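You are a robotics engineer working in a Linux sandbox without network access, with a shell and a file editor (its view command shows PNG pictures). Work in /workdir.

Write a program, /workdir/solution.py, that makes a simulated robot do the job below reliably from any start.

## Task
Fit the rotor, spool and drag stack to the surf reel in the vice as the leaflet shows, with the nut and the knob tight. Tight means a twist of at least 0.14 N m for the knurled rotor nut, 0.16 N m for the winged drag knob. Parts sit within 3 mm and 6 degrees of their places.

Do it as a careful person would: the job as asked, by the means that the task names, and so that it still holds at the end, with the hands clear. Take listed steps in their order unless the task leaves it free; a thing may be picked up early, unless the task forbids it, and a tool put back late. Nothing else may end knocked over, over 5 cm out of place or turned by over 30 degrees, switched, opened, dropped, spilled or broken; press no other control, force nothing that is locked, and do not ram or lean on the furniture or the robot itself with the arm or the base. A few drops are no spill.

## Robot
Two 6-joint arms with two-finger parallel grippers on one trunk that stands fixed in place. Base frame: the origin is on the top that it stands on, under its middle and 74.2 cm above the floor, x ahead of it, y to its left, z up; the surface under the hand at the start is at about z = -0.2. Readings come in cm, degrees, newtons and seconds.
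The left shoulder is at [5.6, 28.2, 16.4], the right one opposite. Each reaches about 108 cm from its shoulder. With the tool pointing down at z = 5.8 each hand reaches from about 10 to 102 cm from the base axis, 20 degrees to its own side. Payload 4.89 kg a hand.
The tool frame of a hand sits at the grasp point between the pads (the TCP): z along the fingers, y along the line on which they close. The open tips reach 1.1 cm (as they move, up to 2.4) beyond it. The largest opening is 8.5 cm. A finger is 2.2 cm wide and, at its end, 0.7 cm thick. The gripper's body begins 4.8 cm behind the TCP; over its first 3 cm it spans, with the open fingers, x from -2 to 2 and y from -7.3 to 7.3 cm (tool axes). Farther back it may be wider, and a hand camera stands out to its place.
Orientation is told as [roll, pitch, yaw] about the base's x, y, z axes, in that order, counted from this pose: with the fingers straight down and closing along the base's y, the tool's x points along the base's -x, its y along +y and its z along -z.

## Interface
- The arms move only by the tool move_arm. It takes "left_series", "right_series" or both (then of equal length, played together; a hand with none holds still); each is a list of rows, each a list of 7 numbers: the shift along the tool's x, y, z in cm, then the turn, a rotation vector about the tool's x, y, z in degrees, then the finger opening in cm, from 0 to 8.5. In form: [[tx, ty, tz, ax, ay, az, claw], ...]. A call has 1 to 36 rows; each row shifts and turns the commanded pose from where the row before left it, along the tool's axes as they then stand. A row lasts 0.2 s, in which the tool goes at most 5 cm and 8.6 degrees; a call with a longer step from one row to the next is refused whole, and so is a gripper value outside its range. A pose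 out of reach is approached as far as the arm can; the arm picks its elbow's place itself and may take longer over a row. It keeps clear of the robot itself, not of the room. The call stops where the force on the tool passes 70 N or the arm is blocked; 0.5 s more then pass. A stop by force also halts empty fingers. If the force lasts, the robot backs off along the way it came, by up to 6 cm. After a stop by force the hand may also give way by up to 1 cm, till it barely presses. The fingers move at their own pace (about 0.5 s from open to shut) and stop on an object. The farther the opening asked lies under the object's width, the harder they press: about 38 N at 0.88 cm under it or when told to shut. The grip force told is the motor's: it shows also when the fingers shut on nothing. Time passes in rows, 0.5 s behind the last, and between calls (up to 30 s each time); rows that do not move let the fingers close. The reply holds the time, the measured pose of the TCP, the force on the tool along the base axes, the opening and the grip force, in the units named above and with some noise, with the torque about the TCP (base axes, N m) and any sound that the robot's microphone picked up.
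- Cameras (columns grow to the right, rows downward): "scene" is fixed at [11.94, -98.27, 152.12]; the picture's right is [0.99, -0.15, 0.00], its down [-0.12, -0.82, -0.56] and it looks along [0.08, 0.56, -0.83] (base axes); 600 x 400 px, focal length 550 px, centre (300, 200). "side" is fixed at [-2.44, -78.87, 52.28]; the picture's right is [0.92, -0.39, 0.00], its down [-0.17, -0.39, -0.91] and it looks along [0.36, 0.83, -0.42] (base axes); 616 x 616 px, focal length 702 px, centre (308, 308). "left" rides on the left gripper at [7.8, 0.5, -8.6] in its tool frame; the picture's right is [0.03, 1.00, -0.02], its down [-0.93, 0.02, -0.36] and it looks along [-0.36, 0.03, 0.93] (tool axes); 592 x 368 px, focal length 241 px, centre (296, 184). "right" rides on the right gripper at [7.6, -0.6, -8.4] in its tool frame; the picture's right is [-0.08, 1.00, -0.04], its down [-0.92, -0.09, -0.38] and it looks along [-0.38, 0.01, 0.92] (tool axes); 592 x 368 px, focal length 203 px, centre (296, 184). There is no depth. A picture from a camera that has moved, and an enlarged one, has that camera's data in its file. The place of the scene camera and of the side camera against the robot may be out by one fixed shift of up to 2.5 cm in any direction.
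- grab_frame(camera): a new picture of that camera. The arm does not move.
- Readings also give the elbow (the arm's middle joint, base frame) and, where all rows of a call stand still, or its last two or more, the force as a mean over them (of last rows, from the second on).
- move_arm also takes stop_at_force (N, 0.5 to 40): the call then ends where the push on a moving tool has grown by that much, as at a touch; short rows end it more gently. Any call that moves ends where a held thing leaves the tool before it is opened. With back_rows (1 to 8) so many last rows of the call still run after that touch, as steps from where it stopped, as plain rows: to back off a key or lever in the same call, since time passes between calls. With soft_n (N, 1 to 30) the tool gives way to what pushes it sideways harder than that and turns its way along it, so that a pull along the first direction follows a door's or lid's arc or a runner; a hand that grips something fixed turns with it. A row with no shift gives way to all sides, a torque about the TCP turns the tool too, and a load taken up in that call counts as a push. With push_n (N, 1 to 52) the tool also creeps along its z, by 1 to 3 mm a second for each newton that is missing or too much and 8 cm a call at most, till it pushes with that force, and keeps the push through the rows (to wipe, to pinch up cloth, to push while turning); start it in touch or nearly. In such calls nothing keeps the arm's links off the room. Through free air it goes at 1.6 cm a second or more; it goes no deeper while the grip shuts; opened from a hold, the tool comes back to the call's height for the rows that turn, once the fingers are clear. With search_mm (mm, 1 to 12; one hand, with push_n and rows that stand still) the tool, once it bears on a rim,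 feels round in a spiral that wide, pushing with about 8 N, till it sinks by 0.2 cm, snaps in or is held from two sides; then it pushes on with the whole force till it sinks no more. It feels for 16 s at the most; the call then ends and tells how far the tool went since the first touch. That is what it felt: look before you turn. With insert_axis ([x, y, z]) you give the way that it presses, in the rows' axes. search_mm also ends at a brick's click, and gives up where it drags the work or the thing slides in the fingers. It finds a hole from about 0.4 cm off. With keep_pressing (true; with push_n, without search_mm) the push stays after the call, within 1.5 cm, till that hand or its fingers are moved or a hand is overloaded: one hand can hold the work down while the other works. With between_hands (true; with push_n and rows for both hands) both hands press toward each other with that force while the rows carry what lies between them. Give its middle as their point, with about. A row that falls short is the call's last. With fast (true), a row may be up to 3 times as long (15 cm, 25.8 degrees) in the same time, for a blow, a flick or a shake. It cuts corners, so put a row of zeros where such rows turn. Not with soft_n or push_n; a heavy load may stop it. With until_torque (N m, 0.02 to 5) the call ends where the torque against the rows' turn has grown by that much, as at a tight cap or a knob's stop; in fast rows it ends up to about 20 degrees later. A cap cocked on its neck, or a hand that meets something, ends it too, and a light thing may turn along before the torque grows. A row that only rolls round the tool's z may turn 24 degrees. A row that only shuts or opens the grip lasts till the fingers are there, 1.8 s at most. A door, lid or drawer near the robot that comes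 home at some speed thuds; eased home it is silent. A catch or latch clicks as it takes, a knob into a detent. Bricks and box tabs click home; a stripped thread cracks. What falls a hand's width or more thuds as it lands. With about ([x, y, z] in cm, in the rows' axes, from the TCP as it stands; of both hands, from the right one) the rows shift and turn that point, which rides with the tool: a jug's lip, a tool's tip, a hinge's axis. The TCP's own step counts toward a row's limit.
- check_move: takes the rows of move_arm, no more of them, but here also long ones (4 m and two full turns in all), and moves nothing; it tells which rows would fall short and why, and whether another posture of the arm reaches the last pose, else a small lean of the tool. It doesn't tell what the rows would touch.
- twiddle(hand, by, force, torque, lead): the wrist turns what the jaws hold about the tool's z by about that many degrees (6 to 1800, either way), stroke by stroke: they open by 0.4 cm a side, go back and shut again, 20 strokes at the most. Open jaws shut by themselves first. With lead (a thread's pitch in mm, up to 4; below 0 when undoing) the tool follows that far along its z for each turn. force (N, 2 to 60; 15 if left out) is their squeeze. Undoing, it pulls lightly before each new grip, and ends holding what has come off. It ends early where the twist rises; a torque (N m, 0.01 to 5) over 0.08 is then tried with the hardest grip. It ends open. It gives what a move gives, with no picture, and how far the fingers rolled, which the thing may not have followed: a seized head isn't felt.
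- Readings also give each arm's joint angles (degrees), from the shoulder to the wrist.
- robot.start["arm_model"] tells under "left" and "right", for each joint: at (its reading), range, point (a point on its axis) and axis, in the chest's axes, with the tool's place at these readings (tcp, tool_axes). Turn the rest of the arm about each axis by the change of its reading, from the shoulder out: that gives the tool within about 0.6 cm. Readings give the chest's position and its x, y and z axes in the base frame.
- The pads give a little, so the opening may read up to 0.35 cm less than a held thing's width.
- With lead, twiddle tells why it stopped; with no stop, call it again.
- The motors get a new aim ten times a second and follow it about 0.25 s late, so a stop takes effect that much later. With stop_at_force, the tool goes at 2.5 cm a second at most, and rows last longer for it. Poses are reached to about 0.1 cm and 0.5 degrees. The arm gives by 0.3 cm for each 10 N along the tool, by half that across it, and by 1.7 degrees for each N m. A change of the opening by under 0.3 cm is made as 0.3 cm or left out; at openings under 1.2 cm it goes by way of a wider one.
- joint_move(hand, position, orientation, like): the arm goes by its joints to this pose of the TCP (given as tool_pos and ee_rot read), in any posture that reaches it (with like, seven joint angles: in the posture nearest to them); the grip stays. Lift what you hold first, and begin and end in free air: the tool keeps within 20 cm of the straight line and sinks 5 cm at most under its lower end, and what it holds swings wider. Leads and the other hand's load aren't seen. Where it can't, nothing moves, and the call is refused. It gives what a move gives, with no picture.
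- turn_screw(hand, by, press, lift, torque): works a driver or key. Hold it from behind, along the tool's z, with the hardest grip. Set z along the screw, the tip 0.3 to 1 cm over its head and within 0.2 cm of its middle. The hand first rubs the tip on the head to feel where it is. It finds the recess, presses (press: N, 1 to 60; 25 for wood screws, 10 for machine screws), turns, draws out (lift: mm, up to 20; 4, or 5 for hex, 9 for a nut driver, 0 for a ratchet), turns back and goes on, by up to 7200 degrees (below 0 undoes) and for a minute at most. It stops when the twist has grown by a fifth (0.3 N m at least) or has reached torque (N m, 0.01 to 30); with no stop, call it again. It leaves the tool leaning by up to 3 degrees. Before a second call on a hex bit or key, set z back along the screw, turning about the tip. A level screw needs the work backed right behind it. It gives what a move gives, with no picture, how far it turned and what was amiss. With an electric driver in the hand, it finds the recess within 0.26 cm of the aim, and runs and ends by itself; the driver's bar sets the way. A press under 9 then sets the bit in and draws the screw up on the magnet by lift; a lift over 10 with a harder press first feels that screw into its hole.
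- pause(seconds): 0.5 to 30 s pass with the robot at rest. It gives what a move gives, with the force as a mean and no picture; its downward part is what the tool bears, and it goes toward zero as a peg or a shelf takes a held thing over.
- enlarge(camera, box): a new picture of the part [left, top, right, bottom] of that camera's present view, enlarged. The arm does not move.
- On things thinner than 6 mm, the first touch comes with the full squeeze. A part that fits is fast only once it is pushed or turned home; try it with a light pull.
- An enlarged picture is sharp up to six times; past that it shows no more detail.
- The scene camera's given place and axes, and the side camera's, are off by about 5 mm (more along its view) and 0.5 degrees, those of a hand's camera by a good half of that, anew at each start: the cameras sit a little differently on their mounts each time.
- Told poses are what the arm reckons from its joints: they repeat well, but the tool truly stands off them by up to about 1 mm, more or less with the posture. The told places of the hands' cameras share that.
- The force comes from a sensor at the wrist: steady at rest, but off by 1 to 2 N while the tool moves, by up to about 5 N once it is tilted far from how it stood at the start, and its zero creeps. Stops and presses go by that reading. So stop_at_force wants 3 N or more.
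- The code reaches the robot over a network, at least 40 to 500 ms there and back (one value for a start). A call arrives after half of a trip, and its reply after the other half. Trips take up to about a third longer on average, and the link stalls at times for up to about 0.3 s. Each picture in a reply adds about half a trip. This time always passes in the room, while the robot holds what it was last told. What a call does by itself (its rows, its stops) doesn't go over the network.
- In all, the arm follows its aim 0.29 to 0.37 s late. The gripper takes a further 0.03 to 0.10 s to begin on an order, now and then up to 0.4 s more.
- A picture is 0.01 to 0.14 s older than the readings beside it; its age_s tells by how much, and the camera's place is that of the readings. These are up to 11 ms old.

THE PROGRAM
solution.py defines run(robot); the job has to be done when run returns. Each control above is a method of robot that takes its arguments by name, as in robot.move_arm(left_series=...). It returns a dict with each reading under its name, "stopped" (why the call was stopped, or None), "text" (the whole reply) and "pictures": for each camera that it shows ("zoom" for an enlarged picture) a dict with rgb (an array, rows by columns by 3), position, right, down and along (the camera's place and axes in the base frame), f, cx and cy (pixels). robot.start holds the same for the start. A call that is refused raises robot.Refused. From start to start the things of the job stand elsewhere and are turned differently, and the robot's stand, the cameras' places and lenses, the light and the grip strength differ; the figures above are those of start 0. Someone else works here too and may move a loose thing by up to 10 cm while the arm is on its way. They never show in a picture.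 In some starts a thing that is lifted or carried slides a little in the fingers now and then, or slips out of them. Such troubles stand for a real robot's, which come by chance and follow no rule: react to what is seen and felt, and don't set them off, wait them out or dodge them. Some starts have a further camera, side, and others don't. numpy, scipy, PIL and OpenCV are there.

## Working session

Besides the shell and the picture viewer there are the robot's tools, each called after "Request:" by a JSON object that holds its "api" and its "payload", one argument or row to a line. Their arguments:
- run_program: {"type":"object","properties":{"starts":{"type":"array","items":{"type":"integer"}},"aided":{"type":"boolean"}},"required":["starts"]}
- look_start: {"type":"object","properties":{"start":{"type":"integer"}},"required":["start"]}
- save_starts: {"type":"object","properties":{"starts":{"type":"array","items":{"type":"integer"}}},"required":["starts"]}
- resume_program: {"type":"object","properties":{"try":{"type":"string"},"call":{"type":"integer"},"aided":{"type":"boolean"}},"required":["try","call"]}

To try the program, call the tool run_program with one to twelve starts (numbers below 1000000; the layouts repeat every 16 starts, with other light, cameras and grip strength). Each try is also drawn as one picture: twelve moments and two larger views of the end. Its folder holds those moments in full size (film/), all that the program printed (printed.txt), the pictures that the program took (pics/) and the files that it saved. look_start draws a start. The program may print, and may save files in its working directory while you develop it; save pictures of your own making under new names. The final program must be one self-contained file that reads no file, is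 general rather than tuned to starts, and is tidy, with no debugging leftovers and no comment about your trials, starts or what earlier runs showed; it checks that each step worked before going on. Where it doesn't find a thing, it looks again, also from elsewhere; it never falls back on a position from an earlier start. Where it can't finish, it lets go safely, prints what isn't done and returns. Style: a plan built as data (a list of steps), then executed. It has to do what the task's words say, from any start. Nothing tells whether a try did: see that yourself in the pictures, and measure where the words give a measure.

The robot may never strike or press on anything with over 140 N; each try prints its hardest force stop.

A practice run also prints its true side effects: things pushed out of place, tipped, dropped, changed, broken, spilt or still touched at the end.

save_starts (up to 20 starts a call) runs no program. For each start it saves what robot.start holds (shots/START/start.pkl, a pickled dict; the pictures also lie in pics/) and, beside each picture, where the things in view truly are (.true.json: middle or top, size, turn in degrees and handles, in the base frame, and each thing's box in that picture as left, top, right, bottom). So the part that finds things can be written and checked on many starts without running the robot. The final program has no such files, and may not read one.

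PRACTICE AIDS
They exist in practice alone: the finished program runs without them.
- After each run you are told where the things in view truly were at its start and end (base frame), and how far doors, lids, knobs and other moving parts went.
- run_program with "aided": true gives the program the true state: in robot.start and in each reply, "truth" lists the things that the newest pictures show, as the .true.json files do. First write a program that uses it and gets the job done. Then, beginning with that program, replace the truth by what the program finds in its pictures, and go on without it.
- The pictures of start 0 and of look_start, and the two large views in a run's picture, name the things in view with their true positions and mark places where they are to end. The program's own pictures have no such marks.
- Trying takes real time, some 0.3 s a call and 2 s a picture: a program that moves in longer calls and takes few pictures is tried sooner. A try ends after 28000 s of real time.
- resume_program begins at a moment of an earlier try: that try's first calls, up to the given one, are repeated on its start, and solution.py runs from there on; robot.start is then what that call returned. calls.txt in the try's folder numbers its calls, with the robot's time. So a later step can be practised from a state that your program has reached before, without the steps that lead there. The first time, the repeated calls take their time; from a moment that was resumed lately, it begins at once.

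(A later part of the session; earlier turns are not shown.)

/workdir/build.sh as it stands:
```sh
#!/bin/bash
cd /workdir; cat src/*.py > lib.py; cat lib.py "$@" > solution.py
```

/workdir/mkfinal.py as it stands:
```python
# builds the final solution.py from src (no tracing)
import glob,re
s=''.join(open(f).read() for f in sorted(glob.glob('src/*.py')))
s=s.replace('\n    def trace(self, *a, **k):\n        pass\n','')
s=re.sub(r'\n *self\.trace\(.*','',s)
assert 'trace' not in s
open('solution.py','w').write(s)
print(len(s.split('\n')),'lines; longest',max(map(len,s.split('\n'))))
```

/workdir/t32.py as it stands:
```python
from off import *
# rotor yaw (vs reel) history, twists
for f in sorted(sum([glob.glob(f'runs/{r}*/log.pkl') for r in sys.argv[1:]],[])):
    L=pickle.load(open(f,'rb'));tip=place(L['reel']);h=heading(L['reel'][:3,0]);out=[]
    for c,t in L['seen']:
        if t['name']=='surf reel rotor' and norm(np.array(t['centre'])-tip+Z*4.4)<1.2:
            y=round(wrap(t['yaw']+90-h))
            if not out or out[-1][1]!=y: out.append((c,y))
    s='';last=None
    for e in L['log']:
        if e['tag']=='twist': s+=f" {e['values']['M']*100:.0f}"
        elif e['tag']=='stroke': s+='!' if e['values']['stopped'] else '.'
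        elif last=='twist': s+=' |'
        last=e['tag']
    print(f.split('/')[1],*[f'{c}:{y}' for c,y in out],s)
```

```bash
cd /workdir && for d in runs/070_*; do echo == $d; grep -v "^\[" $d/printed.txt | grep -v "^Done" | head; grep "gripped" $d/printed.txt | tail -1 | cut -c1-200; grep "] slid" $d/printed.txt | cut -c1-160; grep "] down" $d/printed.txt | tail -2 | cut -c1-160; done; python t32.py 070
```

```text
== runs/070_start149
  [0 c42 t73] gauge x=[ 0.19 -0.05 -0.66 -0.12 -0.03  0.31] good=1.0 at [27.88 25.26 16.23] tilt 0.0 yaw 0.0
  [1 c53 t100] gauge x=[ 0.05 -0.13 -0.46 -0.07  0.41 -0.63] good=1.0 at [27.84 25.24 16.38] tilt 0.0 yaw 0.0
  [2 c57 t116] inspect support=1.0 colour=0.98 foot=1.21 stance=0.0 at [22.64 14.77  1.  ] tilt 0.4 yaw -10.4 TRUE [22.6, 14.8] 0.9 tilt 0 yaw -94.0
  [3 c57 t116] grasp cost=0.01 side=right tilt=0.0 swing=None kind=Grip
  [4 c63 t126] hover support=0.99 at [22.64 14.77  1.  ] tilt 0.0 yaw -10.4 TRUE [22.6, 14.8] 0.9 tilt 0 yaw -94.0
  [5 c65 t130] gripped w=2.15 F=[-0.1  0.1  0.6] g=36.0
  [6 c70 t138] held support=0.98 colour=0.97 d=[ 0.01 -0.01  0.02] r=[-0.43  0.11 -0.02] at [27.93 25.15 17.41] tilt 0.5 yaw -1.6 TRUE [27.9, 25.2] 17.3 tilt 1 yaw -85.0
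  [7 c73 t144] down hit=False foot=-0.84 F=[0.2 0.  0.1]
  [8 c74 t148] down foot=-7.27 F=[ 0.  -0.2  0.4]
  [9 c77 t152] seated support=0.84 colour=0.6 at [27.85 25.28  8.42] tilt 0.1 yaw -1.5 TRUE [27.8, 25.3] 8.4 tilt 0 yaw -84.0
  [142 c571 t1178] gripped w=4.21 F=[-1.1  1.4 -0.3] g=35.7
  [144 c576 t1186] slid support=0.56 colour=0.66 d=[0.04 0.   0.02] r=[-0.55 -0.42 -0.57] at [27.9  25.19 17.18] tilt 0.4 yaw -31.0 TRUE [27.9, 25.2] 17.2 tilt 
  [137 c553 t1129] down hit=True foot=-0.34 F=[0.1 0.6 1.3]
  [145 c580 t1193] down hit=True foot=-0.55 F=[-0.6  1.5 -0.5]
== runs/070_start204
  [0 c39 t68] gauge x=[-0.08  0.25 -0.23  0.25  0.07  0.05] good=1.0 at [26.84 -0.18 15.72] tilt 0.0 yaw 0.0
  [1 c52 t97] gauge x=[-0.42 -0.14 -0.06 -0.06 -0.09 -0.07] good=1.0 at [26.82 -0.15 15.75] tilt 0.0 yaw 0.0
  [2 c56 t112] inspect support=0.99 colour=0.98 foot=0.78 stance=0.0 at [ 15.92 -19.56  -0.07] tilt 0.1 yaw 8.8 TRUE [15.9, -19.6] -0.1 tilt 0 yaw 171.0
  [3 c56 t112] grasp cost=0.24 side=right tilt=10.0 swing=None kind=Grip
  [4 c62 t125] hover support=1.0 at [ 15.92 -19.56  -0.07] tilt 0.0 yaw 8.8 TRUE [15.9, -19.6] -0.1 tilt 0 yaw 171.0
  [5 c64 t129] gripped w=2.2 F=[0.3 0.2 1.1] g=43.2
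  [6 c69 t137] held support=0.96 colour=0.91 d=[-0.02  0.03 -0.  ] r=[ 0.09 -0.25 -0.27] at [26.82 -0.18 16.83] tilt 0.5 yaw 10.1 TRUE [26.8, -0.2] 16.8 tilt 0 yaw 172.0
  [7 c73 t144] down hit=False foot=-0.79 F=[0.5 0.4 0.3]
  [8 c74 t149] down foot=-7.34 F=[2.1 0.1 1.4]
  [9 c77 t152] seated support=0.77 colour=0.64 at [26.86 -0.16  7.78] tilt 0.9 yaw 9.5 TRUE [26.9, -0.2] 7.8 tilt 2 yaw 170.0
  [139 c575 t1120] gripped w=1.01 F=[-0.2 -0.7  4.5] g=42.8
  [141 c580 t1128] slid support=0.24 colour=0.0 d=[-0.02  0.01 -0.04] r=[-0.17 -1.38  0.08] at [26.81 -0.11 16.78] tilt 1.2 yaw -155.7 TRUE [26.9, -0.1] 16.8 ti
  [142 c584 t1136] down hit=False foot=-0.62 F=[-0.5  0.3  1.3]
  [143 c585 t1137] down foot=-0.62 F=[-0.7 -0.2  3.1]
== runs/070_start6208
  [0 c45 t77] gauge x=[ 0.09  0.07  0.14  0.3  -0.35  0.24] good=1.0 at [22.91 49.29 16.51] tilt 0.0 yaw 0.0
  [1 c45 t77] gauge x=[0. 0. 0. 0. 0. 0.] good=0.0
  [2 c45 t77] gauge x=[0. 0. 0. 0. 0. 0.] good=0.0
  [3 c49 t96] inspect support=0.99 colour=0.99 foot=0.8 stance=0.0 at [17.77 38.77  0.72] tilt 0.3 yaw 22.4 TRUE [17.7, 38.8] 0.8 tilt 0 yaw -33.0
  [4 c49 t96] grasp cost=2.89 side=left tilt=40.0 swing=None kind=Grip
  [5 c55 t108] hover support=1.0 at [17.77 38.77  0.72] tilt 0.0 yaw 22.4 TRUE [17.7, 38.8] 0.8 tilt 0 yaw -33.0
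Trying again: the fingers met something beside the pinion bearing.
  [6 c64 t123] inspect support=0.99 colour=0.99 foot=0.8 stance=0.0 at [17.78 38.77  0.72] tilt 0.2 yaw -20.3 TRUE [17.7, 38.8] 0.8 tilt 0 yaw -33.0
  [7 c64 t123] inspect support=0.92 colour=0.98 foot=1.17 stance=90.0 at [17.59 37.7   1.08] tilt 87.6 yaw -99.5 TRUE [17.7, 38.8] 0.8 tilt 0 yaw -33.0
  [8 c64 t123] grasp cost=3.51 side=left tilt=32.0 swing=None kind=Grip
  [137 c546 t1016] gripped w=3.81 F=[0.4 0.5 1.6] g=29.9
  [46 c194 t403] slid support=0.96 colour=0.99 d=[ 0.27  0.03 -0.02] r=[-0.99  0.26  0.26] at [22.79 49.26 17.82] tilt 0.3 yaw 35.8 TRUE [22.8, 49.3] 17.9 tilt 
  [132 c528 t982] down hit=True foot=-0.32 F=[0.2 0.6 2.3]
  [139 c555 t1030] down hit=True foot=-0.6 F=[-0.2  0.8  1.8]
== runs/070_start7008
  [0 c39 t61] gauge x=[-0.06  0.05  0.47  0.1   0.22 -0.65] good=1.0 at [28.83 -0.41 16.23] tilt 0.0 yaw 0.0
  [1 c52 t88] gauge x=[-0.4  -0.19 -0.05 -0.    0.33 -0.55] good=1.0 at [28.83 -0.37 16.29] tilt 0.0 yaw 0.0
  [2 c56 t102] inspect support=0.98 colour=0.99 foot=0.74 stance=0.0 at [ 23.67 -10.8    0.44] tilt 0.3 yaw 2.8 TRUE [23.6, -10.8] 0.5 tilt 0 yaw -33.0
  [3 c56 t102] grasp cost=0.06 side=right tilt=0.0 swing=None kind=Grip
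  [4 c63 t120] hover support=0.98 at [ 23.67 -10.8    0.44] tilt 0.0 yaw 2.8 TRUE [23.6, -10.8] 0.5 tilt 0 yaw -33.0
  [5 c65 t124] gripped w=2.19 F=[ 0.6 -0.7  1.9] g=41.0
  [6 c70 t131] held support=0.99 colour=0.92 d=[-0.03 -0.   -0.02] r=[-0.14 -0.28  0.  ] at [28.84 -0.47 17.36] tilt 0.3 yaw 7.3 TRUE [28.8, -0.5] 17.4 tilt 0 yaw -28.0
  [7 c74 t138] down hit=False foot=-0.79 F=[ 1.3 -1.6  0.6]
  [8 c75 t142] down foot=-7.21 F=[ 0.2 -1.   0.9]
  [9 c78 t145] seated support=0.68 colour=0.6 at [28.82 -0.4   8.32] tilt 1.4 yaw 7.5 TRUE [28.8, -0.4] 8.2 tilt 7 yaw -29.0
  [146 c584 t1050] gripped w=1.0 F=[-1.6 -0.4  0. ] g=40.7
  [126 c514 t932] slid support=0.84 colour=0.99 d=[ 0.09  0.06 -0.01] r=[-2.08  3.42 -0.49] at [28.91 -0.24 17.26] tilt 4.1 yaw -67.4 TRUE [28.8, -0.3] 17.1 til
  [141 c566 t1016] down hit=True foot=-0.28 F=[-1.8  0.2  0.8]
  [148 c593 t1065] down hit=True foot=-0.56 F=[-1.6 -0.5 -0.3]
070_start149 165:4 178:0 ............! 14 14 18 23 |............! 24 27 |
070_start204 157:0 283:-30 303:-32 316:-2 ............! 10 12 16 18 22 24 |! 18 10 16 20 20 22 28 |............! 20 26 30 |
070_start6208 171:0 ............! 18 8 17 22 22 27 |............! 22 26 |
070_start7008 158:0 163:2 285:-28 324:0 ............! -1 2 5 10 12 15 16 17 22 |! 22 20 22 18 18 18 19 27 |...........! 20 24 27 |
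```

```bash
cd /workdir && ./build.sh && python mkfinal.py && cp solution.py old/final_071.py && cp -r src old/src_071 && diff old/final_066.py solution.py; grep -n "trace\|truth\|open(" solution.py | head; python -c "import solution; print('ok')"; ls runs | tail -8
```

```text
2216 lines; longest 128
453c453
<     (*(Grip(.98, 1.25, 1.8, (0, 180), (x, 0), .4 * x * x, floor=1.2) for x in (0, 1, -1, 1.6, -1.6)),
---
>     (*(Grip(.98, 1.38, 1.85, (0, 180), (x, 0), .4 * x * x, floor=1.28) for x in (0, 1, -1, 1.6, -1.6)),
1794c1794
<             now, support = max((now, support), slid, key=lambda fit: fit[1])
---
>             now, support = slid if slid[1] > 0.7 else (now, support)
1845c1845
<         return self.foot_height(arm) < (-0.13 if grounded else -0.3)
---
>         return self.foot_height(arm) < (-0.09 if grounded else -0.3)
ok
068_start206
068_start207
068_start7008
069_start7008
070_start149
070_start204
070_start6208
070_start7008
```

Request:
{"api": "run_program", "payload": {
  "starts": [7020,7021,7022,7023,7024,7025,7026,7027,7028,7029,7030,7031]
}}

```text
start 7020: the program ran to its end; ended at 1728 s after 743 calls; force stops 0; side effects: none; picture: runs/071_start7020/film.png
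truly, at the start (base frame, cm): pinion bearing middle [15.9, -19.6, 0.8], turned 171.0 degrees; roller clutch middle [13.5, 7.2, 0.4], turned 173.0 degrees; clutch hood middle [27.2, -17.0, 1.4], turned 130.0 degrees; surf reel rotor middle [34.0, -12.0, 3.3], turned 26.0 degrees; click wheel middle [39.5, 35.3, 0.0], turned -113.0 degrees; surf reel spool middle [22.9, -12.5, 2.6], turned -179.0 degrees; carbon drag disc middle [36.9, 18.8, 1.3], turned -112.0 degrees; steel drag disc middle [35.9, 12.1, 1.3], turned -117.0 degrees; carbon drag disc middle [31.0, 26.5, 1.3], turned -116.0 degrees; bronze drag disc middle [30.0, 19.9, 1.3], turned 72.0 degrees; carbon drag disc middle [29.0, 13.2, 1.3], turned -118.0 degrees; pressure plate middle [38.0, 25.4, 1.5], turned 70.0 degrees; knurled rotor nut middle [23.8, 16.5, 1.1], turned 40.0 degrees; winged drag knob middle [5.6, 10.7, 0.8], turned 29.0 degrees; leaflet middle [56.5, 8.4, 12.9], turned -80.0 degrees; white parts board middle [27.3, -20.2, 0.4], turned -59.0 degrees
truly, at the end (base frame, cm): pinion bearing middle [26.9, -0.2, 8.6], turned -180.0 degrees; roller clutch middle [26.8, -0.2, 9.8], turned 167.0 degrees; clutch hood middle [26.8, -0.2, 9.6], turned 124.0 degrees; surf reel rotor middle [27.6, 0.0, 11.8], turned -81.0 degrees; click wheel middle [26.9, -0.2, 12.8], turned -135.0 degrees; surf reel spool middle [26.9, -0.2, 13.2], turned -113.0 degrees; carbon drag disc middle [26.9, -0.2, 13.7], turned -132.0 degrees; steel drag disc middle [26.9, -0.1, 13.8], turned -112.0 degrees; carbon drag disc middle [26.8, -0.2, 14.0], turned -33.0 degrees; bronze drag disc middle [26.9, -0.1, 14.1], turned -168.0 degrees; carbon drag disc middle [26.8, -0.1, 14.3], turned -128.0 degrees;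 pressure plate middle [26.9, -0.1, 14.7], turned 146.0 degrees; knurled rotor nut middle [26.9, -0.2, 11.7], turned -13.0 degrees; winged drag knob middle [26.9, -0.2, 16.2], turned 28.0 degrees
Done: survey the bench.
Done: measure the reel.
Done: take stock of the parts.
Done: fit the pinion bearing.
Done: fit the roller clutch.
Done: fit the clutch hood.
Done: fit the surf reel rotor.
Done: fit the knurled rotor nut.
Done: tighten the knurled rotor nut.
Done: fit the click wheel.
Done: fit the surf reel spool.
Done: fit the carbon drag disc.
Done: fit the steel drag disc.
Done: fit the carbon drag disc.
Done: fit the bronze drag disc.
Done: fit the carbon drag disc.
Done: fit the pressure plate.
Looking again: the winged drag knob has been moved.
Trying again: the right arm has no clear way.
Trying again: the right arm has no clear way.
Done: fit the winged drag knob.
Done: tighten the winged drag knob.
Done: take the hands away.

start 7021: the program ran to its end; ended at 1372 s after 716 calls; force stops 0; side effects: none; picture: runs/071_start7021/film.png
truly, at the start (base frame, cm): pinion bearing middle [28.7, 20.1, 1.3], turned -95.0 degrees; roller clutch middle [50.5, 25.5, 1.0], turned 70.0 degrees; clutch hood middle [34.0, 2.8, 1.5], turned 13.0 degrees; surf reel rotor middle [48.4, 12.1, 3.0], turned -113.0 degrees; click wheel middle [38.1, 42.1, 0.1], turned -158.0 degrees; surf reel spool middle [10.2, 14.9, 1.9], turned 53.0 degrees; carbon drag disc middle [45.3, 49.2, 1.4], turned 98.0 degrees; steel drag disc middle [37.8, 62.3, 1.4], turned -74.0 degrees; carbon drag disc middle [38.1, 55.7, 1.4], turned -100.0 degrees; bronze drag disc middle [38.2, 48.9, 1.4], turned -78.0 degrees; carbon drag disc middle [45.1, 55.9, 1.4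], turned 81.0 degrees; pressure plate middle [44.8, 62.6, 1.6], turned -79.0 degrees; knurled rotor nut middle [54.4, 47.1, 0.4], turned -82.0 degrees; winged drag knob middle [52.5, 39.3, 0.9], turned -125.0 degrees; white parts board middle [35.3, 11.6, 0.5], turned -95.0 degrees
truly, at the end (base frame, cm): pinion bearing middle [36.8, 32.4, 8.7], turned -129.0 degrees; roller clutch middle [36.8, 32.4, 9.9], turned 66.0 degrees; clutch hood middle [36.7, 32.5, 9.7], turned 8.0 degrees; surf reel rotor middle [37.6, 32.3, 11.9], turned -98.0 degrees; click wheel middle [36.8, 32.4, 12.9], turned -135.0 degrees; surf reel spool middle [36.8, 32.4, 13.3], turned 155.0 degrees; carbon drag disc middle [36.8, 32.4, 14.1], turned 104.0 degrees; steel drag disc middle [36.8, 32.4, 13.9], turned 11.0 degrees; carbon drag disc middle [36.7, 32.4, 13.8], turned -34.0 degrees; bronze drag disc middle [36.7, 32.4, 14.2], turned -76.0 degrees; carbon drag disc middle [36.8, 32.4, 14.4], turned 72.0 degrees; pressure plate middle [36.7, 32.4, 14.8], turned 3.0 degrees; knurled rotor nut middle [36.8, 32.4, 11.8], turned -93.0 degrees; winged drag knob middle [36.8, 32.4, 16.3], turned -120.0 degrees
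Done: survey the bench.
Done: measure the reel.
Done: take stock of the parts.
Done: fit the pinion bearing.
Done: fit the roller clutch.
Done: fit the clutch hood.
Done: fit the surf reel rotor.
Done: fit the knurled rotor nut.
Done: tighten the knurled rotor nut.
Done: fit the click wheel.
Done: fit the surf reel spool.
Done: fit the carbon drag disc.
Done: fit the steel drag disc.
Done: fit the carbon drag disc.
Done: fit the bronze drag disc.
Done: fit the carbon drag disc.
Done: fit the pressure plate.
Done: fit the winged drag knob.
Done: tighten the winged drag knob.
Done: take the hands away.

start 7022: the program ran to its end; ended at 1218 s after 691 calls; force stops 0; side effects: none; picture: runs/071_start7022/film.png
truly, at the start (base frame, cm): pinion bearing middle [20.5, -10.2, 1.0], turned 25.0 degrees; roller clutch middle [12.9, -8.7, 0.6], turned 22.0 degrees; clutch hood middle [41.5, -14.5, 0.8], turned 12.0 degrees; surf reel rotor middle [2.9, -19.7, 2.8], turned -83.0 degrees; click wheel middle [29.1, 25.1, 1.0], turned 25.0 degrees; surf reel spool middle [40.3, -25.0, 2.6], turned 132.0 degrees; carbon drag disc middle [36.1, 14.8, 1.5], turned -71.0 degrees; steel drag disc middle [42.3, 22.2, 1.5], turned -74.0 degrees; carbon drag disc middle [35.4, 21.5, 1.5], turned -81.0 degrees; bronze drag disc middle [43.0, 15.5, 1.5], turned -93.0 degrees; carbon drag disc middle [34.7, 28.2, 1.5], turned 99.0 degrees; pressure plate middle [41.8, 28.8, 1.7], turned -70.0 degrees; knurled rotor nut middle [16.4, 4.7, 0.5], turned 176.0 degrees; winged drag knob middle [23.6, 2.2, 1.0], turned 171.0 degrees; leaflet middle [57.4, 1.7, 13.1], turned -93.0 degrees; white parts board middle [35.7, 21.5, 0.8], turned -85.0 degrees
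truly, at the end (base frame, cm): pinion bearing middle [27.3, -0.6, 8.9], turned 33.0 degrees; roller clutch middle [27.4, -0.6, 10.0], turned 33.0 degrees; clutch hood middle [27.4, -0.6, 9.8], turned 16.0 degrees; surf reel rotor middle [28.1, -0.6, 12.0], turned -94.0 degrees; click wheel middle [27.4, -0.6, 13.0], turned 31.0 degrees; surf reel spool middle [27.4, -0.6, 13.5], turned 74.0 degrees; carbon drag disc middle [27.3, -0.6, 14.2], turned -80.0 degrees; steel drag disc middle [27.4, -0.5, 14.1], turned -165.0 degrees; carbon drag disc middle [27.3, -0.6, 13.9], turned 21.0 degrees; bronze drag disc middle [27.4, -0.6, 14.4], turned -65.0 degrees; carbon drag disc middle [27.3, -0.6, 14.5], turned -11.0 degrees; pressure plate middle [27.3, -0.6, 14.9], turned 127.0 degrees; knurled rotor nut middle [27.3, -0.6, 11.9], turned 164.0 degrees; winged drag knob middle [27.3, -0.6, 16.4], turned 178.0 degrees
Done: survey the bench.
Done: measure the reel.
Done: take stock of the parts.
Done: fit the pinion bearing.
Looking again: a part slipped out of the fingers.
Done: fit the roller clutch.
Done: fit the clutch hood.
Done: fit the surf reel rotor.
Done: fit the knurled rotor nut.
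Done: tighten the knurled rotor nut.
Done: fit the click wheel.
Done: fit the surf reel spool.
Done: fit the carbon drag disc.
Done: fit the steel drag disc.
Done: fit the carbon drag disc.
Done: fit the bronze drag disc.
Done: fit the carbon drag disc.
Done: fit the pressure plate.
Done: fit the winged drag knob.
Done: tighten the winged drag knob.
Done: take the hands away.

start 7023: the program ran to its end; ended at 1482 s after 650 calls; force stops 0; side effects: none; picture: runs/071_start7023/film.png
truly, at the start (base frame, cm): pinion bearing middle [22.2, -7.1, 1.2], turned 62.0 degrees; roller clutch middle [43.8, -16.2, 0.8], turned -116.0 degrees; clutch hood middle [33.7, -26.0, 1.7], turned 34.0 degrees; surf reel rotor middle [25.5, -24.2, 3.7], turned 54.0 degrees; click wheel middle [18.0, -2.3, 0.4], turned 104.0 degrees; surf reel spool middle [10.3, -24.8, 2.1], turned 62.0 degrees; carbon drag disc middle [39.8, 13.5, 1.7], turned -86.0 degrees; steel drag disc middle [31.0, 17.7, 1.7], turned -78.0 degrees; carbon drag disc middle [37.6, 19.9, 1.7], turned -45.0 degrees; bronze drag disc middle [33.1, 11.4, 1.7], turned 131.0 degrees; carbon drag disc middle [29.0, 24.1, 1.7], turned 127.0 degrees; pressure plate middle [35.6, 26.2, 1.9], turned -84.0 degrees; knurled rotor nut middle [44.0, -9.8, 0.7], turned -39.0 degrees; winged drag knob middle [3.1, 22.8, 1.1], turned 123.0 degrees; leaflet middle [57.8, -5.8, 13.2], turned -94.0 degrees; leaflet middle [55.0, -67.5, 13.2], turned -90.0 degrees
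truly, at the end (base frame, cm): pinion bearing middle [28.1, -0.6, 9.0], turned 62.0 degrees; roller clutch middle [28.1, -0.7, 10.2], turned -126.0 degrees; clutch hood middle [28.2, -0.7, 9.9], turned 37.0 degrees; surf reel rotor middle [28.9, -0.7, 12.2], turned -92.0 degrees; click wheel middle [28.1, -0.6, 13.2], turned 86.0 degrees; surf reel spool middle [28.1, -0.6, 13.6], turned 136.0 degrees; carbon drag disc middle [28.1, -0.6, 14.3], turned -85.0 degrees; steel drag disc middle [28.1, -0.7, 14.2], turned -38.0 degrees; carbon drag disc middle [28.1, -0.6, 14.6], turned 135.0 degrees; bronze drag disc middle [28.1, -0.6, 14.5], turned 138.0 degrees; carbon drag disc middle [28.1, -0.7, 14.0], turned 110.0 degrees; pressure plate middle [28.1, -0.7, 15.0], turned -147.0 degrees; knurled rotor nut middle [28.1, -0.6, 12.1], turned 94.0 degrees; winged drag knob middle [28.1, -0.6, 16.5], turned 125.0 degrees
Done: survey the bench.
Done: measure the reel.
Done: take stock of the parts.
Done: fit the pinion bearing.
Done: fit the roller clutch.
Done: fit the clutch hood.
Done: fit the surf reel rotor.
Done: fit the knurled rotor nut.
Done: tighten the knurled rotor nut.
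Done: fit the click wheel.
Done: fit the surf reel spool.
Done: fit the carbon drag disc.
Done: fit the steel drag disc.
Done: fit the carbon drag disc.
Done: fit the bronze drag disc.
Done: fit the carbon drag disc.
Done: fit the pressure plate.
Done: fit the winged drag knob.
Done: tighten the winged drag knob.
Done: take the hands away.

start 7024: the program ran to its end; ended at 1233 s after 635 calls; force stops 0; side effects: none; picture: runs/071_start7024/film.png
truly, at the start (base frame, cm): pinion bearing middle [23.6, -10.8, 0.2], turned -33.0 degrees; roller clutch middle [33.2, -3.6, -0.2], turned -152.0 degrees; clutch hood middle [37.7, -36.6, 0.0], turned -1.0 degrees; surf reel rotor middle [39.2, -17.2, 2.7], turned 160.0 degrees; click wheel middle [43.8, 10.5, -0.6], turned 13.0 degrees; surf reel spool middle [25.3, -20.1, 2.0], turned -43.0 degrees; steel drag disc middle [28.2, 20.2, 0.7], turned 109.0 degrees; carbon drag disc middle [35.1, 21.8, 0.7], turned -87.0 degrees; bronze drag disc middle [26.7, 26.8, 0.7], turned 98.0 degrees; carbon drag disc middle [36.6, 15.3, 0.7], turned 118.0 degrees; pressure plate middle [33.6, 28.4, 0.9], turned -63.0 degrees; knurled rotor nut middle [26.6, -4.6, -0.3], turned 18.0 degrees; winged drag knob middle [36.9, 38.9, 0.2], turned -111.0 degrees; leaflet middle [60.1, 1.0, 12.3], turned -81.0 degrees; white parts board middle [31.6, -20.3, -0.2], turned -85.0 degrees; white parts board middle [28.6, 20.4, 0.0], turned -77.0 degrees
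truly, at the end (base frame, cm): pinion bearing middle [28.8, -0.4, 8.0], turned -28.0 degrees; roller clutch middle [28.8, -0.4, 9.2], turned -156.0 degrees; clutch hood middle [28.9, -0.4, 9.0], turned 3.0 degrees; surf reel rotor middle [29.5, -0.3, 11.2], turned -84.0 degrees; click wheel middle [28.8, -0.4, 12.2], turned -79.0 degrees; surf reel spool middle [28.8, -0.4, 12.6], turned 68.0 degrees; carbon drag disc middle [28.8, -0.4, 13.1], turned -39.0 degrees; steel drag disc middle [28.8, -0.4, 13.2], turned 154.0 degrees; carbon drag disc middle [28.8, -0.4, 13.4], turned -78.0 degrees; bronze drag disc middle [28.8, -0.4, 13.5], turned 52.0 degrees; carbon drag disc middle [28.9, -0.4, 13.7], turned 103.0 degrees; pressure plate middle [28.8, -0.4, 14.1], turned 29.0 degrees; knurled rotor nut middle [28.8, -0.4, 11.1], turned 14.0 degrees; winged drag knob middle [28.8, -0.4, 15.6], turned -107.0 degrees
Done: survey the bench.
Done: measure the reel.
Done: take stock of the parts.
Done: fit the pinion bearing.
Done: fit the roller clutch.
Done: fit the clutch hood.
Done: fit the surf reel rotor.
Done: fit the knurled rotor nut.
Done: tighten the knurled rotor nut.
Done: fit the click wheel.
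Done: fit the surf reel spool.
Done: fit the carbon drag disc.
Done: fit the steel drag disc.
Done: fit the carbon drag disc.
Done: fit the bronze drag disc.
Done: fit the carbon drag disc.
Done: fit the pressure plate.
Done: fit the winged drag knob.
Done: tighten the winged drag knob.
Done: take the hands away.

start 7025: the program ran to its end; ended at 1344 s after 649 calls; force stops 0; side effects: none; picture: runs/071_start7025/film.png
truly, at the start (base frame, cm): pinion bearing middle [28.6, -11.8, 0.7], turned 169.0 degrees; roller clutch middle [23.0, -36.3, 0.3], turned 136.0 degrees; clutch hood middle [35.4, -7.0, 1.0], turned -9.0 degrees; surf reel rotor middle [23.7, 3.4, 2.5], turned -34.0 degrees; click wheel middle [13.4, -7.9, -0.1], turned 175.0 degrees; surf reel spool middle [46.2, -25.3, 2.5], turned -121.0 degrees; carbon drag disc middle [36.6, 16.6, 1.2], turned 124.0 degrees; steel drag disc middle [41.3, 25.1, 1.2], turned 79.0 degrees; carbon drag disc middle [43.3, 18.6, 1.2], turned -77.0 degrees; bronze drag disc middle [34.7, 23.1, 1.2], turned 114.0 degrees; carbon drag disc middle [32.7, 29.5, 1.2], turned -50.0 degrees; pressure plate middle [39.4, 31.5, 1.4], turned 94.0 degrees; knurled rotor nut middle [49.5, -6.9, 0.2], turned -120.0 degrees; winged drag knob middle [6.5, 21.1, 0.7], turned 138.0 degrees; leaflet middle [62.0, -0.8, 12.8], turned -84.0 degrees; white parts board middle [36.1, -19.2, 0.3], turned -75.0 degrees
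truly, at the end (base frame, cm): pinion bearing middle [31.5, 0.0, 8.6], turned 154.0 degrees; roller clutch middle [31.5, 0.1, 9.7], turned 143.0 degrees; clutch hood middle [31.5, 0.1, 9.5], turned -32.0 degrees; surf reel rotor middle [32.2, 0.2, 11.7], turned -82.0 degrees; click wheel middle [31.5, 0.0, 12.7], turned 180.0 degrees; surf reel spool middle [31.5, 0.1, 13.2], turned -128.0 degrees; carbon drag disc middle [31.5, 0.0, 13.9], turned -104.0 degrees; steel drag disc middle [31.5, 0.1, 13.8], turned 53.0 degrees; carbon drag disc middle [31.5, 0.1, 14.2], turned -53.0 degrees; bronze drag disc middle [31.4, 0.0, 14.1], turned 106.0 degrees; carbon drag disc middle [31.5, 0.1, 13.6], turned -14.0 degrees; pressure plate middle [31.5, 0.0, 14.6], turned 70.0 degrees; knurled rotor nut middle [31.5, 0.0, 11.6], turned -73.0 degrees; winged drag knob middle [31.5, 0.0, 16.1], turned 150.0 degrees
Done: survey the bench.
Done: measure the reel.
Done: take stock of the parts.
Done: fit the pinion bearing.
Done: fit the roller clutch.
Done: fit the clutch hood.
Done: fit the surf reel rotor.
Done: fit the knurled rotor nut.
Done: tighten the knurled rotor nut.
Done: fit the click wheel.
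Done: fit the surf reel spool.
Done: fit the carbon drag disc.
Done: fit the steel drag disc.
Done: fit the carbon drag disc.
Done: fit the bronze drag disc.
Done: fit the carbon drag disc.
Done: fit the pressure plate.
Done: fit the winged drag knob.
Done: tighten the winged drag knob.
Done: take the hands away.

start 7026: the program ran to its end; ended at 1519 s after 702 calls; force stops 0; side effects: none; picture: runs/071_start7026/film.png
truly, at the start (base frame, cm): pinion bearing middle [25.8, -5.8, 0.3], turned 103.0 degrees; roller clutch middle [24.9, 9.6, -0.1], turned 35.0 degrees; clutch hood middle [29.1, -25.6, 0.8], turned 103.0 degrees; surf reel rotor middle [40.7, -8.0, 2.8], turned -22.0 degrees; click wheel middle [21.7, 4.0, -0.5], turned 96.0 degrees; surf reel spool middle [7.9, -24.7, 1.3], turned -102.0 degrees; carbon drag disc middle [32.7, 16.5, 0.8], turned 96.0 degrees; steel drag disc middle [39.4, 23.4, 0.8], turned 93.0 degrees; carbon drag disc middle [32.4, 23.2, 0.8], turned -100.0 degrees; bronze drag disc middle [32.1, 29.9, 0.8], turned -94.0 degrees; carbon drag disc middle [39.7, 16.7, 0.8], turned 88.0 degrees; pressure plate middle [39.2, 30.1, 1.0], turned 109.0 degrees; knurled rotor nut middle [13.1, -7.1, -0.2], turned 125.0 degrees; winged drag knob middle [31.7, 44.0, 0.2], turned 141.0 degrees; leaflet middle [57.2, 9.9, 12.4], turned -90.0 degrees; white parts board middle [32.5, -16.5, -0.1], turned -96.0 degrees
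truly, at the end (base frame, cm): pinion bearing middle [26.5, 4.3, 8.1], turned 107.0 degrees; roller clutch middle [26.5, 4.3, 9.3], turned 45.0 degrees; clutch hood middle [26.6, 4.3, 9.0], turned 114.0 degrees; surf reel rotor middle [27.3, 4.3, 11.3], turned -86.0 degrees; click wheel middle [26.6, 4.3, 12.3], turned 123.0 degrees; surf reel spool middle [26.6, 4.3, 12.7], turned -34.0 degrees; carbon drag disc middle [26.6, 4.2, 13.5], turned 69.0 degrees; steel drag disc middle [26.6, 4.3, 13.3], turned -35.0 degrees; carbon drag disc middle [26.6, 4.3, 13.2], turned 142.0 degrees; bronze drag disc middle [26.5, 4.3, 13.6], turned -90.0 degrees; carbon drag disc middle [26.6, 4.3, 13.8], turned 167.0 degrees; pressure plate middle [26.6, 4.2, 14.1], turned 100.0 degrees; knurled rotor nut middle [26.6, 4.3, 11.2], turned 127.0 degrees; winged drag knob middle [26.6, 4.3, 15.7], turned 143.0 degrees
Done: survey the bench.
Done: measure the reel.
Done: take stock of the parts.
Done: fit the pinion bearing.
Done: fit the roller clutch.
Done: fit the clutch hood.
Done: fit the surf reel rotor.
Done: fit the knurled rotor nut.
Done: tighten the knurled rotor nut.
Done: fit the click wheel.
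Done: fit the surf reel spool.
Done: fit the carbon drag disc.
Done: fit the steel drag disc.
Done: fit the carbon drag disc.
Done: fit the bronze drag disc.
Done: fit the carbon drag disc.
Done: fit the pressure plate.
Done: fit the winged drag knob.
Done: tighten the winged drag knob.
Done: take the hands away.

start 7027: the program ran to its end; ended at 1393 s after 759 calls; force stops 0; side effects: none; picture: runs/071_start7027/film.png
truly, at the start (base frame, cm): pinion bearing middle [25.9, -11.1, 1.1], turned -91.0 degrees; roller clutch middle [40.3, -39.0, 0.3], turned -4.0 degrees; clutch hood middle [30.5, -35.4, 0.4], turned -11.0 degrees; surf reel rotor middle [15.0, -20.9, 2.4], turned 0.0 degrees; click wheel middle [47.9, 35.0, -0.1], turned 94.0 degrees; surf reel spool middle [18.8, -1.8, 1.6], turned 171.0 degrees; carbon drag disc middle [32.1, 14.3, 1.2], turned -72.0 degrees; steel drag disc middle [31.6, 20.8, 1.2], turned 86.0 degrees; carbon drag disc middle [38.5, 21.5, 1.2], turned -97.0 degrees; bronze drag disc middle [31.0, 27.6, 1.2], turned 82.0 degrees; carbon drag disc middle [39.2, 14.8, 1.2], turned 99.0 degrees; pressure plate middle [38.0, 28.2, 1.4], turned 86.0 degrees; knurled rotor nut middle [15.9, 5.3, 0.2], turned -37.0 degrees; winged drag knob middle [57.3, 24.6, 0.6], turned -77.0 degrees; leaflet middle [60.6, -8.5, 12.7], turned -80.0 degrees; white parts board middle [31.9, 20.9, 0.4], turned -85.0 degrees
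truly, at the end (base frame, cm): pinion bearing middle [31.9, -1.2, 8.5], turned -94.0 degrees; roller clutch middle [31.9, -1.3, 9.7], turned -4.0 degrees; clutch hood middle [31.9, -1.3, 9.4], turned -21.0 degrees; surf reel rotor middle [32.6, -1.3, 11.7], turned -90.0 degrees; click wheel middle [31.9, -1.2, 12.7], turned 43.0 degrees; surf reel spool middle [31.9, -1.3, 13.1], turned -82.0 degrees; carbon drag disc middle [31.9, -1.2, 13.5], turned -133.0 degrees; steel drag disc middle [31.8, -1.2, 13.7], turned 140.0 degrees; carbon drag disc middle [31.9, -1.2, 13.8], turned -50.0 degrees; bronze drag disc middle [31.8, -1.2, 14.0], turned 86.0 degrees; carbon drag disc middle [31.9, -1.2, 14.1], turned 128.0 degrees; pressure plate middle [31.8, -1.2, 14.5], turned 43.0 degrees; knurled rotor nut middle [31.8, -1.2, 11.6], turned -4.0 degrees; winged drag knob middle [31.8, -1.2, 16.0], turned -70.0 degrees
Done: survey the bench.
Done: measure the reel.
Done: take stock of the parts.
Looking again: a part slipped out of the fingers.
Done: fit the pinion bearing.
Done: fit the roller clutch.
Done: fit the clutch hood.
Done: fit the surf reel rotor.
Done: fit the knurled rotor nut.
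Done: tighten the knurled rotor nut.
Done: fit the click wheel.
Done: fit the surf reel spool.
Done: fit the carbon drag disc.
Done: fit the steel drag disc.
Done: fit the carbon drag disc.
Done: fit the bronze drag disc.
Done: fit the carbon drag disc.
Done: fit the pressure plate.
Done: fit the winged drag knob.
Done: tighten the winged drag knob.
Done: take the hands away.

start 7028: the program ran to its end; ended at 1104 s after 648 calls; force stops 0; side effects: none; picture: runs/071_start7028/film.png
truly, at the start (base frame, cm): pinion bearing middle [25.7, -15.7, 0.5], turned 153.0 degrees; roller clutch middle [15.1, -2.7, 0.1], turned -168.0 degrees; clutch hood middle [47.2, -26.9, 0.3], turned 70.0 degrees; surf reel rotor middle [43.7, -15.7, 2.5], turned -74.0 degrees; click wheel middle [45.3, 0.2, -0.3], turned 178.0 degrees; surf reel spool middle [30.3, -33.8, 2.3], turned 97.0 degrees; carbon drag disc middle [24.0, 14.6, 1.0], turned 74.0 degrees; steel drag disc middle [24.4, 27.9, 1.0], turned 81.0 degrees; carbon drag disc middle [31.2, 21.1, 1.0], turned -91.0 degrees; bronze drag disc middle [24.2, 21.3, 1.0], turned -93.0 degrees; carbon drag disc middle [31.0, 14.3, 1.0], turned 85.0 degrees; pressure plate middle [31.4, 27.9, 1.2], turned -82.0 degrees; knurled rotor nut middle [44.8, 5.8, 0.0], turned -128.0 degrees; winged drag knob middle [21.9, 0.7, 0.5], turned 31.0 degrees; leaflet middle [59.6, 2.8, 12.6], turned -92.0 degrees; white parts board middle [30.7, -25.5, 0.1], turned -96.0 degrees
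truly, at the end (base frame, cm): pinion bearing middle [29.7, -5.2, 8.3], turned 139.0 degrees; roller clutch middle [29.7, -5.2, 9.5], turned -171.0 degrees; clutch hood middle [29.6, -5.2, 9.3], turned 58.0 degrees; surf reel rotor middle [30.5, -5.3, 11.5], turned -94.0 degrees; click wheel middle [29.7, -5.2, 12.5], turned -164.0 degrees; surf reel spool middle [29.7, -5.3, 12.9], turned 48.0 degrees; carbon drag disc middle [29.7, -5.2, 13.7], turned 9.0 degrees; steel drag disc middle [29.7, -5.3, 13.5], turned 39.0 degrees; carbon drag disc middle [29.7, -5.2, 14.0], turned -115.0 degrees; bronze drag disc middle [29.7, -5.3, 13.8], turned -91.0 degrees; carbon drag disc middle [29.7, -5.3, 13.4], turned 126.0 degrees; pressure plate middle [29.7, -5.2, 14.4], turned -76.0 degrees; knurled rotor nut middle [29.7, -5.2, 11.4], turned 111.0 degrees; winged drag knob middle [29.7, -5.2, 15.9], turned 31.0 degrees
Done: survey the bench.
Done: measure the reel.
Done: take stock of the parts.
Done: fit the pinion bearing.
Done: fit the roller clutch.
Done: fit the clutch hood.
Done: fit the surf reel rotor.
Done: fit the knurled rotor nut.
Done: tighten the knurled rotor nut.
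Done: fit the click wheel.
Done: fit the surf reel spool.
Done: fit the carbon drag disc.
Done: fit the steel drag disc.
Done: fit the carbon drag disc.
Done: fit the bronze drag disc.
Done: fit the carbon drag disc.
Done: fit the pressure plate.
Done: fit the winged drag knob.
Done: tighten the winged drag knob.
Done: take the hands away.

start 7029: the program ran to its end; ended at 1286 s after 700 calls; force stops 0; side effects: none; picture: runs/071_start7029/film.png
truly, at the start (base frame, cm): pinion bearing middle [22.6, 14.8, 1.1], turned -94.0 degrees; roller clutch middle [44.5, -9.4, 0.2], turned 143.0 degrees; clutch hood middle [38.8, -0.9, 1.2], turned 151.0 degrees; surf reel rotor middle [9.4, 20.8, 2.4], turned 60.0 degrees; click wheel middle [15.0, 30.9, -0.1], turned -125.0 degrees; surf reel spool middle [28.5, -1.5, 2.4], turned -120.0 degrees; carbon drag disc middle [39.0, 41.7, 1.1], turned -83.0 degrees; steel drag disc middle [37.7, 48.3, 1.1], turned 96.0 degrees; carbon drag disc middle [30.9, 46.9, 1.1], turned -79.0 degrees; bronze drag disc middle [32.0, 40.4, 1.1], turned -60.0 degrees; carbon drag disc middle [29.6, 53.5, 1.1], turned 92.0 degrees; pressure plate middle [36.4, 54.9, 1.4], turned 106.0 degrees; knurled rotor nut middle [29.0, 60.9, 0.2], turned 129.0 degrees; winged drag knob middle [21.7, 23.7, 0.6], turned 164.0 degrees; white parts board middle [29.4, 6.5, 0.3], turned -94.0 degrees; leaflet middle [54.3, 24.0, 12.7], turned -91.0 degrees
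truly, at the end (base frame, cm): pinion bearing middle [27.8, 25.3, 8.5], turned -65.0 degrees; roller clutch middle [27.8, 25.3, 9.6], turned 142.0 degrees; clutch hood middle [27.8, 25.3, 9.4], turned 164.0 degrees; surf reel rotor middle [28.6, 25.3, 11.6], turned -91.0 degrees; click wheel middle [27.9, 25.3, 12.6], turned -141.0 degrees; surf reel spool middle [27.9, 25.3, 13.1], turned -29.0 degrees; carbon drag disc middle [27.9, 25.3, 14.1], turned -74.0 degrees; steel drag disc middle [27.8, 25.2, 13.7], turned -169.0 degrees; carbon drag disc middle [27.9, 25.3, 13.8], turned -69.0 degrees; bronze drag disc middle [27.9, 25.2, 14.0], turned -51.0 degrees; carbon drag disc middle [27.8, 25.3, 13.5], turned 89.0 degrees; pressure plate middle [27.8, 25.3, 14.5], turned 36.0 degrees; knurled rotor nut middle [27.8, 25.3, 11.5], turned 126.0 degrees; winged drag knob middle [27.8, 25.3, 16.0], turned -146.0 degrees
Done: survey the bench.
Done: measure the reel.
Done: take stock of the parts.
Done: fit the pinion bearing.
Done: fit the roller clutch.
Done: fit the clutch hood.
Done: fit the surf reel rotor.
Done: fit the knurled rotor nut.
Done: tighten the knurled rotor nut.
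Done: fit the click wheel.
Done: fit the surf reel spool.
Done: fit the carbon drag disc.
Done: fit the steel drag disc.
Done: fit the carbon drag disc.
Done: fit the bronze drag disc.
Done: fit the carbon drag disc.
Done: fit the pressure plate.
Looking again: a part slipped out of the fingers.
Trying again: the fingers did not shut squarely on the winged drag knob.
Done: fit the winged drag knob.
Done: tighten the winged drag knob.
Done: take the hands away.

start 7030: the program ran to its end; ended at 1324 s after 688 calls; force stops 0; side effects: none; picture: runs/071_start7030/film.png
truly, at the start (base frame, cm): pinion bearing middle [26.6, -20.2, 1.0], turned -73.0 degrees; roller clutch middle [15.0, -27.5, 0.2], turned 71.0 degrees; clutch hood middle [24.3, -2.1, 0.3], turned -133.0 degrees; surf reel rotor middle [39.8, -13.4, 3.1], turned 110.0 degrees; click wheel middle [35.4, 8.0, -0.2], turned 60.0 degrees; surf reel spool middle [48.1, -23.3, 2.0], turned 41.0 degrees; carbon drag disc middle [24.3, 13.2, 1.1], turned -103.0 degrees; steel drag disc middle [30.6, 20.6, 1.1], turned -66.0 degrees; carbon drag disc middle [23.6, 20.0, 1.1], turned -83.0 degrees; bronze drag disc middle [31.2, 14.0, 1.1], turned -87.0 degrees; carbon drag disc middle [23.0, 26.6, 1.1], turned -73.0 degrees; pressure plate middle [30.0, 27.3, 1.3], turned 112.0 degrees; knurled rotor nut middle [25.1, 33.0, 0.1], turned 167.0 degrees; winged drag knob middle [8.9, 20.3, 0.6], turned -143.0 degrees; leaflet middle [57.3, 7.2, 12.7], turned -83.0 degrees; white parts board middle [35.9, -25.6, 0.2], turned -73.0 degrees
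truly, at the end (base frame, cm): pinion bearing middle [29.0, -2.3, 8.4], turned -70.0 degrees; roller clutch middle [29.0, -2.3, 9.6], turned 65.0 degrees; clutch hood middle [29.1, -2.3, 9.3], turned -73.0 degrees; surf reel rotor middle [29.7, -2.2, 11.6], turned -81.0 degrees; click wheel middle [29.0, -2.3, 12.6], turned 55.0 degrees; surf reel spool middle [29.0, -2.3, 13.0], turned 92.0 degrees; carbon drag disc middle [29.0, -2.3, 13.5], turned -80.0 degrees; steel drag disc middle [29.0, -2.3, 13.6], turned -92.0 degrees; carbon drag disc middle [29.0, -2.3, 14.1], turned -91.0 degrees; bronze drag disc middle [29.0, -2.3, 13.9], turned -99.0 degrees; carbon drag disc middle [29.0, -2.3, 13.8], turned -109.0 degrees; pressure plate middle [29.0, -2.3, 14.5], turned -112.0 degrees; knurled rotor nut middle [29.0, -2.3, 11.5], turned -132.0 degrees; winged drag knob middle [29.0, -2.3, 16.0], turned -132.0 degrees
Done: survey the bench.
Done: measure the reel.
Done: take stock of the parts.
Done: fit the pinion bearing.
Done: fit the roller clutch.
Done: fit the clutch hood.
Done: fit the surf reel rotor.
Done: fit the knurled rotor nut.
Done: tighten the knurled rotor nut.
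Done: fit the click wheel.
Done: fit the surf reel spool.
Done: fit the carbon drag disc.
Done: fit the steel drag disc.
Done: fit the carbon drag disc.
Done: fit the bronze drag disc.
Done: fit the carbon drag disc.
Done: fit the pressure plate.
Done: fit the winged drag knob.
Done: tighten the winged drag knob.
Done: take the hands away.

start 7031: the program ran to its end; ended at 1330 s after 659 calls; force stops 0; side effects: none; picture: runs/071_start7031/film.png
truly, at the start (base frame, cm): pinion bearing middle [17.1, -9.9, 1.1], turned -104.0 degrees; roller clutch middle [22.8, -27.7, 1.1], turned 163.0 degrees; clutch hood middle [21.9, -23.3, 1.2], turned 68.0 degrees; surf reel rotor middle [34.6, -18.5, 2.9], turned 36.0 degrees; click wheel middle [10.8, 1.8, -0.1], turned 41.0 degrees; surf reel spool middle [22.8, -16.2, 2.4], turned 134.0 degrees; carbon drag disc middle [38.1, 12.9, 1.1], turned 103.0 degrees; steel drag disc middle [29.1, 25.0, 1.1], turned 89.0 degrees; carbon drag disc middle [31.3, 11.7, 1.1], turned 88.0 degrees; bronze drag disc middle [37.0, 19.5, 1.1], turned -54.0 degrees; carbon drag disc middle [30.2, 18.4, 1.1], turned 120.0 degrees; pressure plate middle [36.0, 26.0, 1.4], turned -90.0 degrees; knurled rotor nut middle [23.4, 9.2, 1.0], turned 84.0 degrees; winged drag knob middle [3.1, 10.4, 0.6], turned 166.0 degrees; leaflet middle [55.1, -2.3, 12.7], turned -82.0 degrees; white parts board middle [30.5, 18.4, 0.4], turned -81.0 degrees
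truly, at the end (base frame, cm): pinion bearing middle [25.2, -4.4, 8.5], turned -59.0 degrees; roller clutch middle [25.1, -4.5, 9.6], turned 169.0 degrees; clutch hood middle [25.2, -4.4, 9.4], turned 73.0 degrees; surf reel rotor middle [25.9, -4.4, 11.6], turned -84.0 degrees; click wheel middle [25.2, -4.4, 12.7], turned 60.0 degrees; surf reel spool middle [25.1, -4.4, 13.1], turned 42.0 degrees; carbon drag disc middle [25.2, -4.5, 14.1], turned 112.0 degrees; steel drag disc middle [25.1, -4.4, 13.7], turned 107.0 degrees; carbon drag disc middle [25.2, -4.5, 13.5], turned 118.0 degrees; bronze drag disc middle [25.2, -4.5, 14.0], turned 26.0 degrees; carbon drag disc middle [25.1, -4.5, 13.8], turned 26.0 degrees; pressure plate middle [25.2, -4.4, 14.5], turned -72.0 degrees; knurled rotor nut middle [25.1, -4.4, 11.6], turned 10.0 degrees; winged drag knob middle [25.1, -4.4, 16.0], turned 162.0 degrees
Done: survey the bench.
Done: measure the reel.
Done: take stock of the parts.
Done: fit the pinion bearing.
Done: fit the roller clutch.
Done: fit the clutch hood.
Done: fit the surf reel rotor.
Done: fit the knurled rotor nut.
Done: tighten the knurled rotor nut.
Done: fit the click wheel.
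Done: fit the surf reel spool.
Done: fit the carbon drag disc.
Done: fit the steel drag disc.
Done: fit the carbon drag disc.
Done: fit the bronze drag disc.
Done: fit the carbon drag disc.
Done: fit the pressure plate.
Done: fit the winged drag knob.
Done: tighten the winged drag knob.
Done: take the hands away.
```

```bash
cd /workdir; cmp solution.py old/final_071.py && echo same; ls runs/071_start7020 runs/071_start7020/film; sed -n '560,660p' runs/071_start7020/calls.txt | cut -c1-130
```

```text
same
runs/071_start7020:
calls.txt
film
film.png
pics
printed.txt
solution.py

runs/071_start7020/film:
00_0s.png
01_39s.png
02_104s.png
03_157s.png
04_256s.png
05_361s.png
06_551s.png
07_756s.png
08_931s.png
09_1128s.png
10_1496s.png
11_1728s.png
560 1128.2 s enlarge
561 1131.1 s move_arm
562 1131.2 s enlarge
563 1134.0 s move_arm
564 1134.1 s enlarge
565 1170.8 s move_arm
566 1177.0 s move_arm
567 1177.1 s enlarge
568 1180.4 s move_arm
569 1180.5 s enlarge
570 1197.0 s move_arm
571 1200.0 s move_arm
572 1201.2 s move_arm
573 1202.4 s move_arm
574 1203.6 s move_arm
575 1203.8 s enlarge
576 1205.1 s move_arm
577 1207.4 s move_arm
578 1209.4 s move_arm
579 1213.0 s move_arm
580 1214.9 s move_arm
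581 1217.5 s move_arm
582 1217.7 s enlarge
583 1222.6 s move_arm
584 1222.8 s enlarge
585 1240.2 s move_arm
586 1240.4 s enlarge
587 1247.7 s move_arm
588 1254.7 s move_arm
589 1254.8 s enlarge
590 1333.5 s move_arm
591 1337.6 s move_arm
592 1337.8 s enlarge
593 1415.5 s move_arm
594 1437.7 s move_arm
595 1444.7 s move_arm
596 1445.9 s move_arm
597 1447.1 s move_arm
598 1448.2 s move_arm
599 1448.4 s enlarge
600 1449.7 s move_arm
601 1452.2 s move_arm
602 1454.2 s move_arm
603 1457.8 s move_arm
604 1460.0 s move_arm
605 1462.5 s move_arm
606 1464.2 s move_arm
607 1464.4 s grab_frame
608 1464.7 s enlarge
609 1467.2 s move_arm
610 1467.4 s enlarge
611 1471.5 s move_arm
612 1471.7 s enlarge
613 1495.6 s move_arm
614 1501.4 s move_arm
615 1502.6 s move_arm
616 1503.8 s move_arm
617 1505.0 s move_arm
618 1505.1 s enlarge
619 1508.1 s move_arm
620 1510.1 s move_arm
621 1511.2 s move_arm
622 1513.3 s move_arm
623 1516.3 s move_arm
624 1517.7 s move_arm
625 1517.9 s enlarge
626 1519.3 s move_arm
627 1520.5 s move_arm
628 1521.6 s move_arm
629 1524.2 s move_arm
630 1525.3 s move_arm
631 1526.9 s move_arm
632 1528.5 s move_arm
633 1531.6 s move_arm
634 1533.4 s move_arm
635 1536.1 s move_arm
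636 1537.3 s move_arm
637 1540.8 s move_arm
638 1543.4 s move_arm
639 1544.6 s move_arm
640 1545.8 s move_arm
641 1547.0 s move_arm
642 1548.6 s move_arm
643 1550.2 s move_arm
644 1552.2 s move_arm
645 1555.0 s move_arm
646 1556.4 s move_arm
647 1557.6 s move_arm
648 1558.8 s move_arm
649 1560.4 s move_arm
650 1563.0 s move_arm
651 1565.1 s move_arm
652 1567.9 s move_arm
653 1569.1 s move_arm
654 1570.3 s move_arm
655 1571.5 s move_arm
656 1573.1 s move_arm
657 1575.7 s move_arm
658 1577.7 s move_arm
659 1580.5 s move_arm
660 1581.7 s move_arm
```

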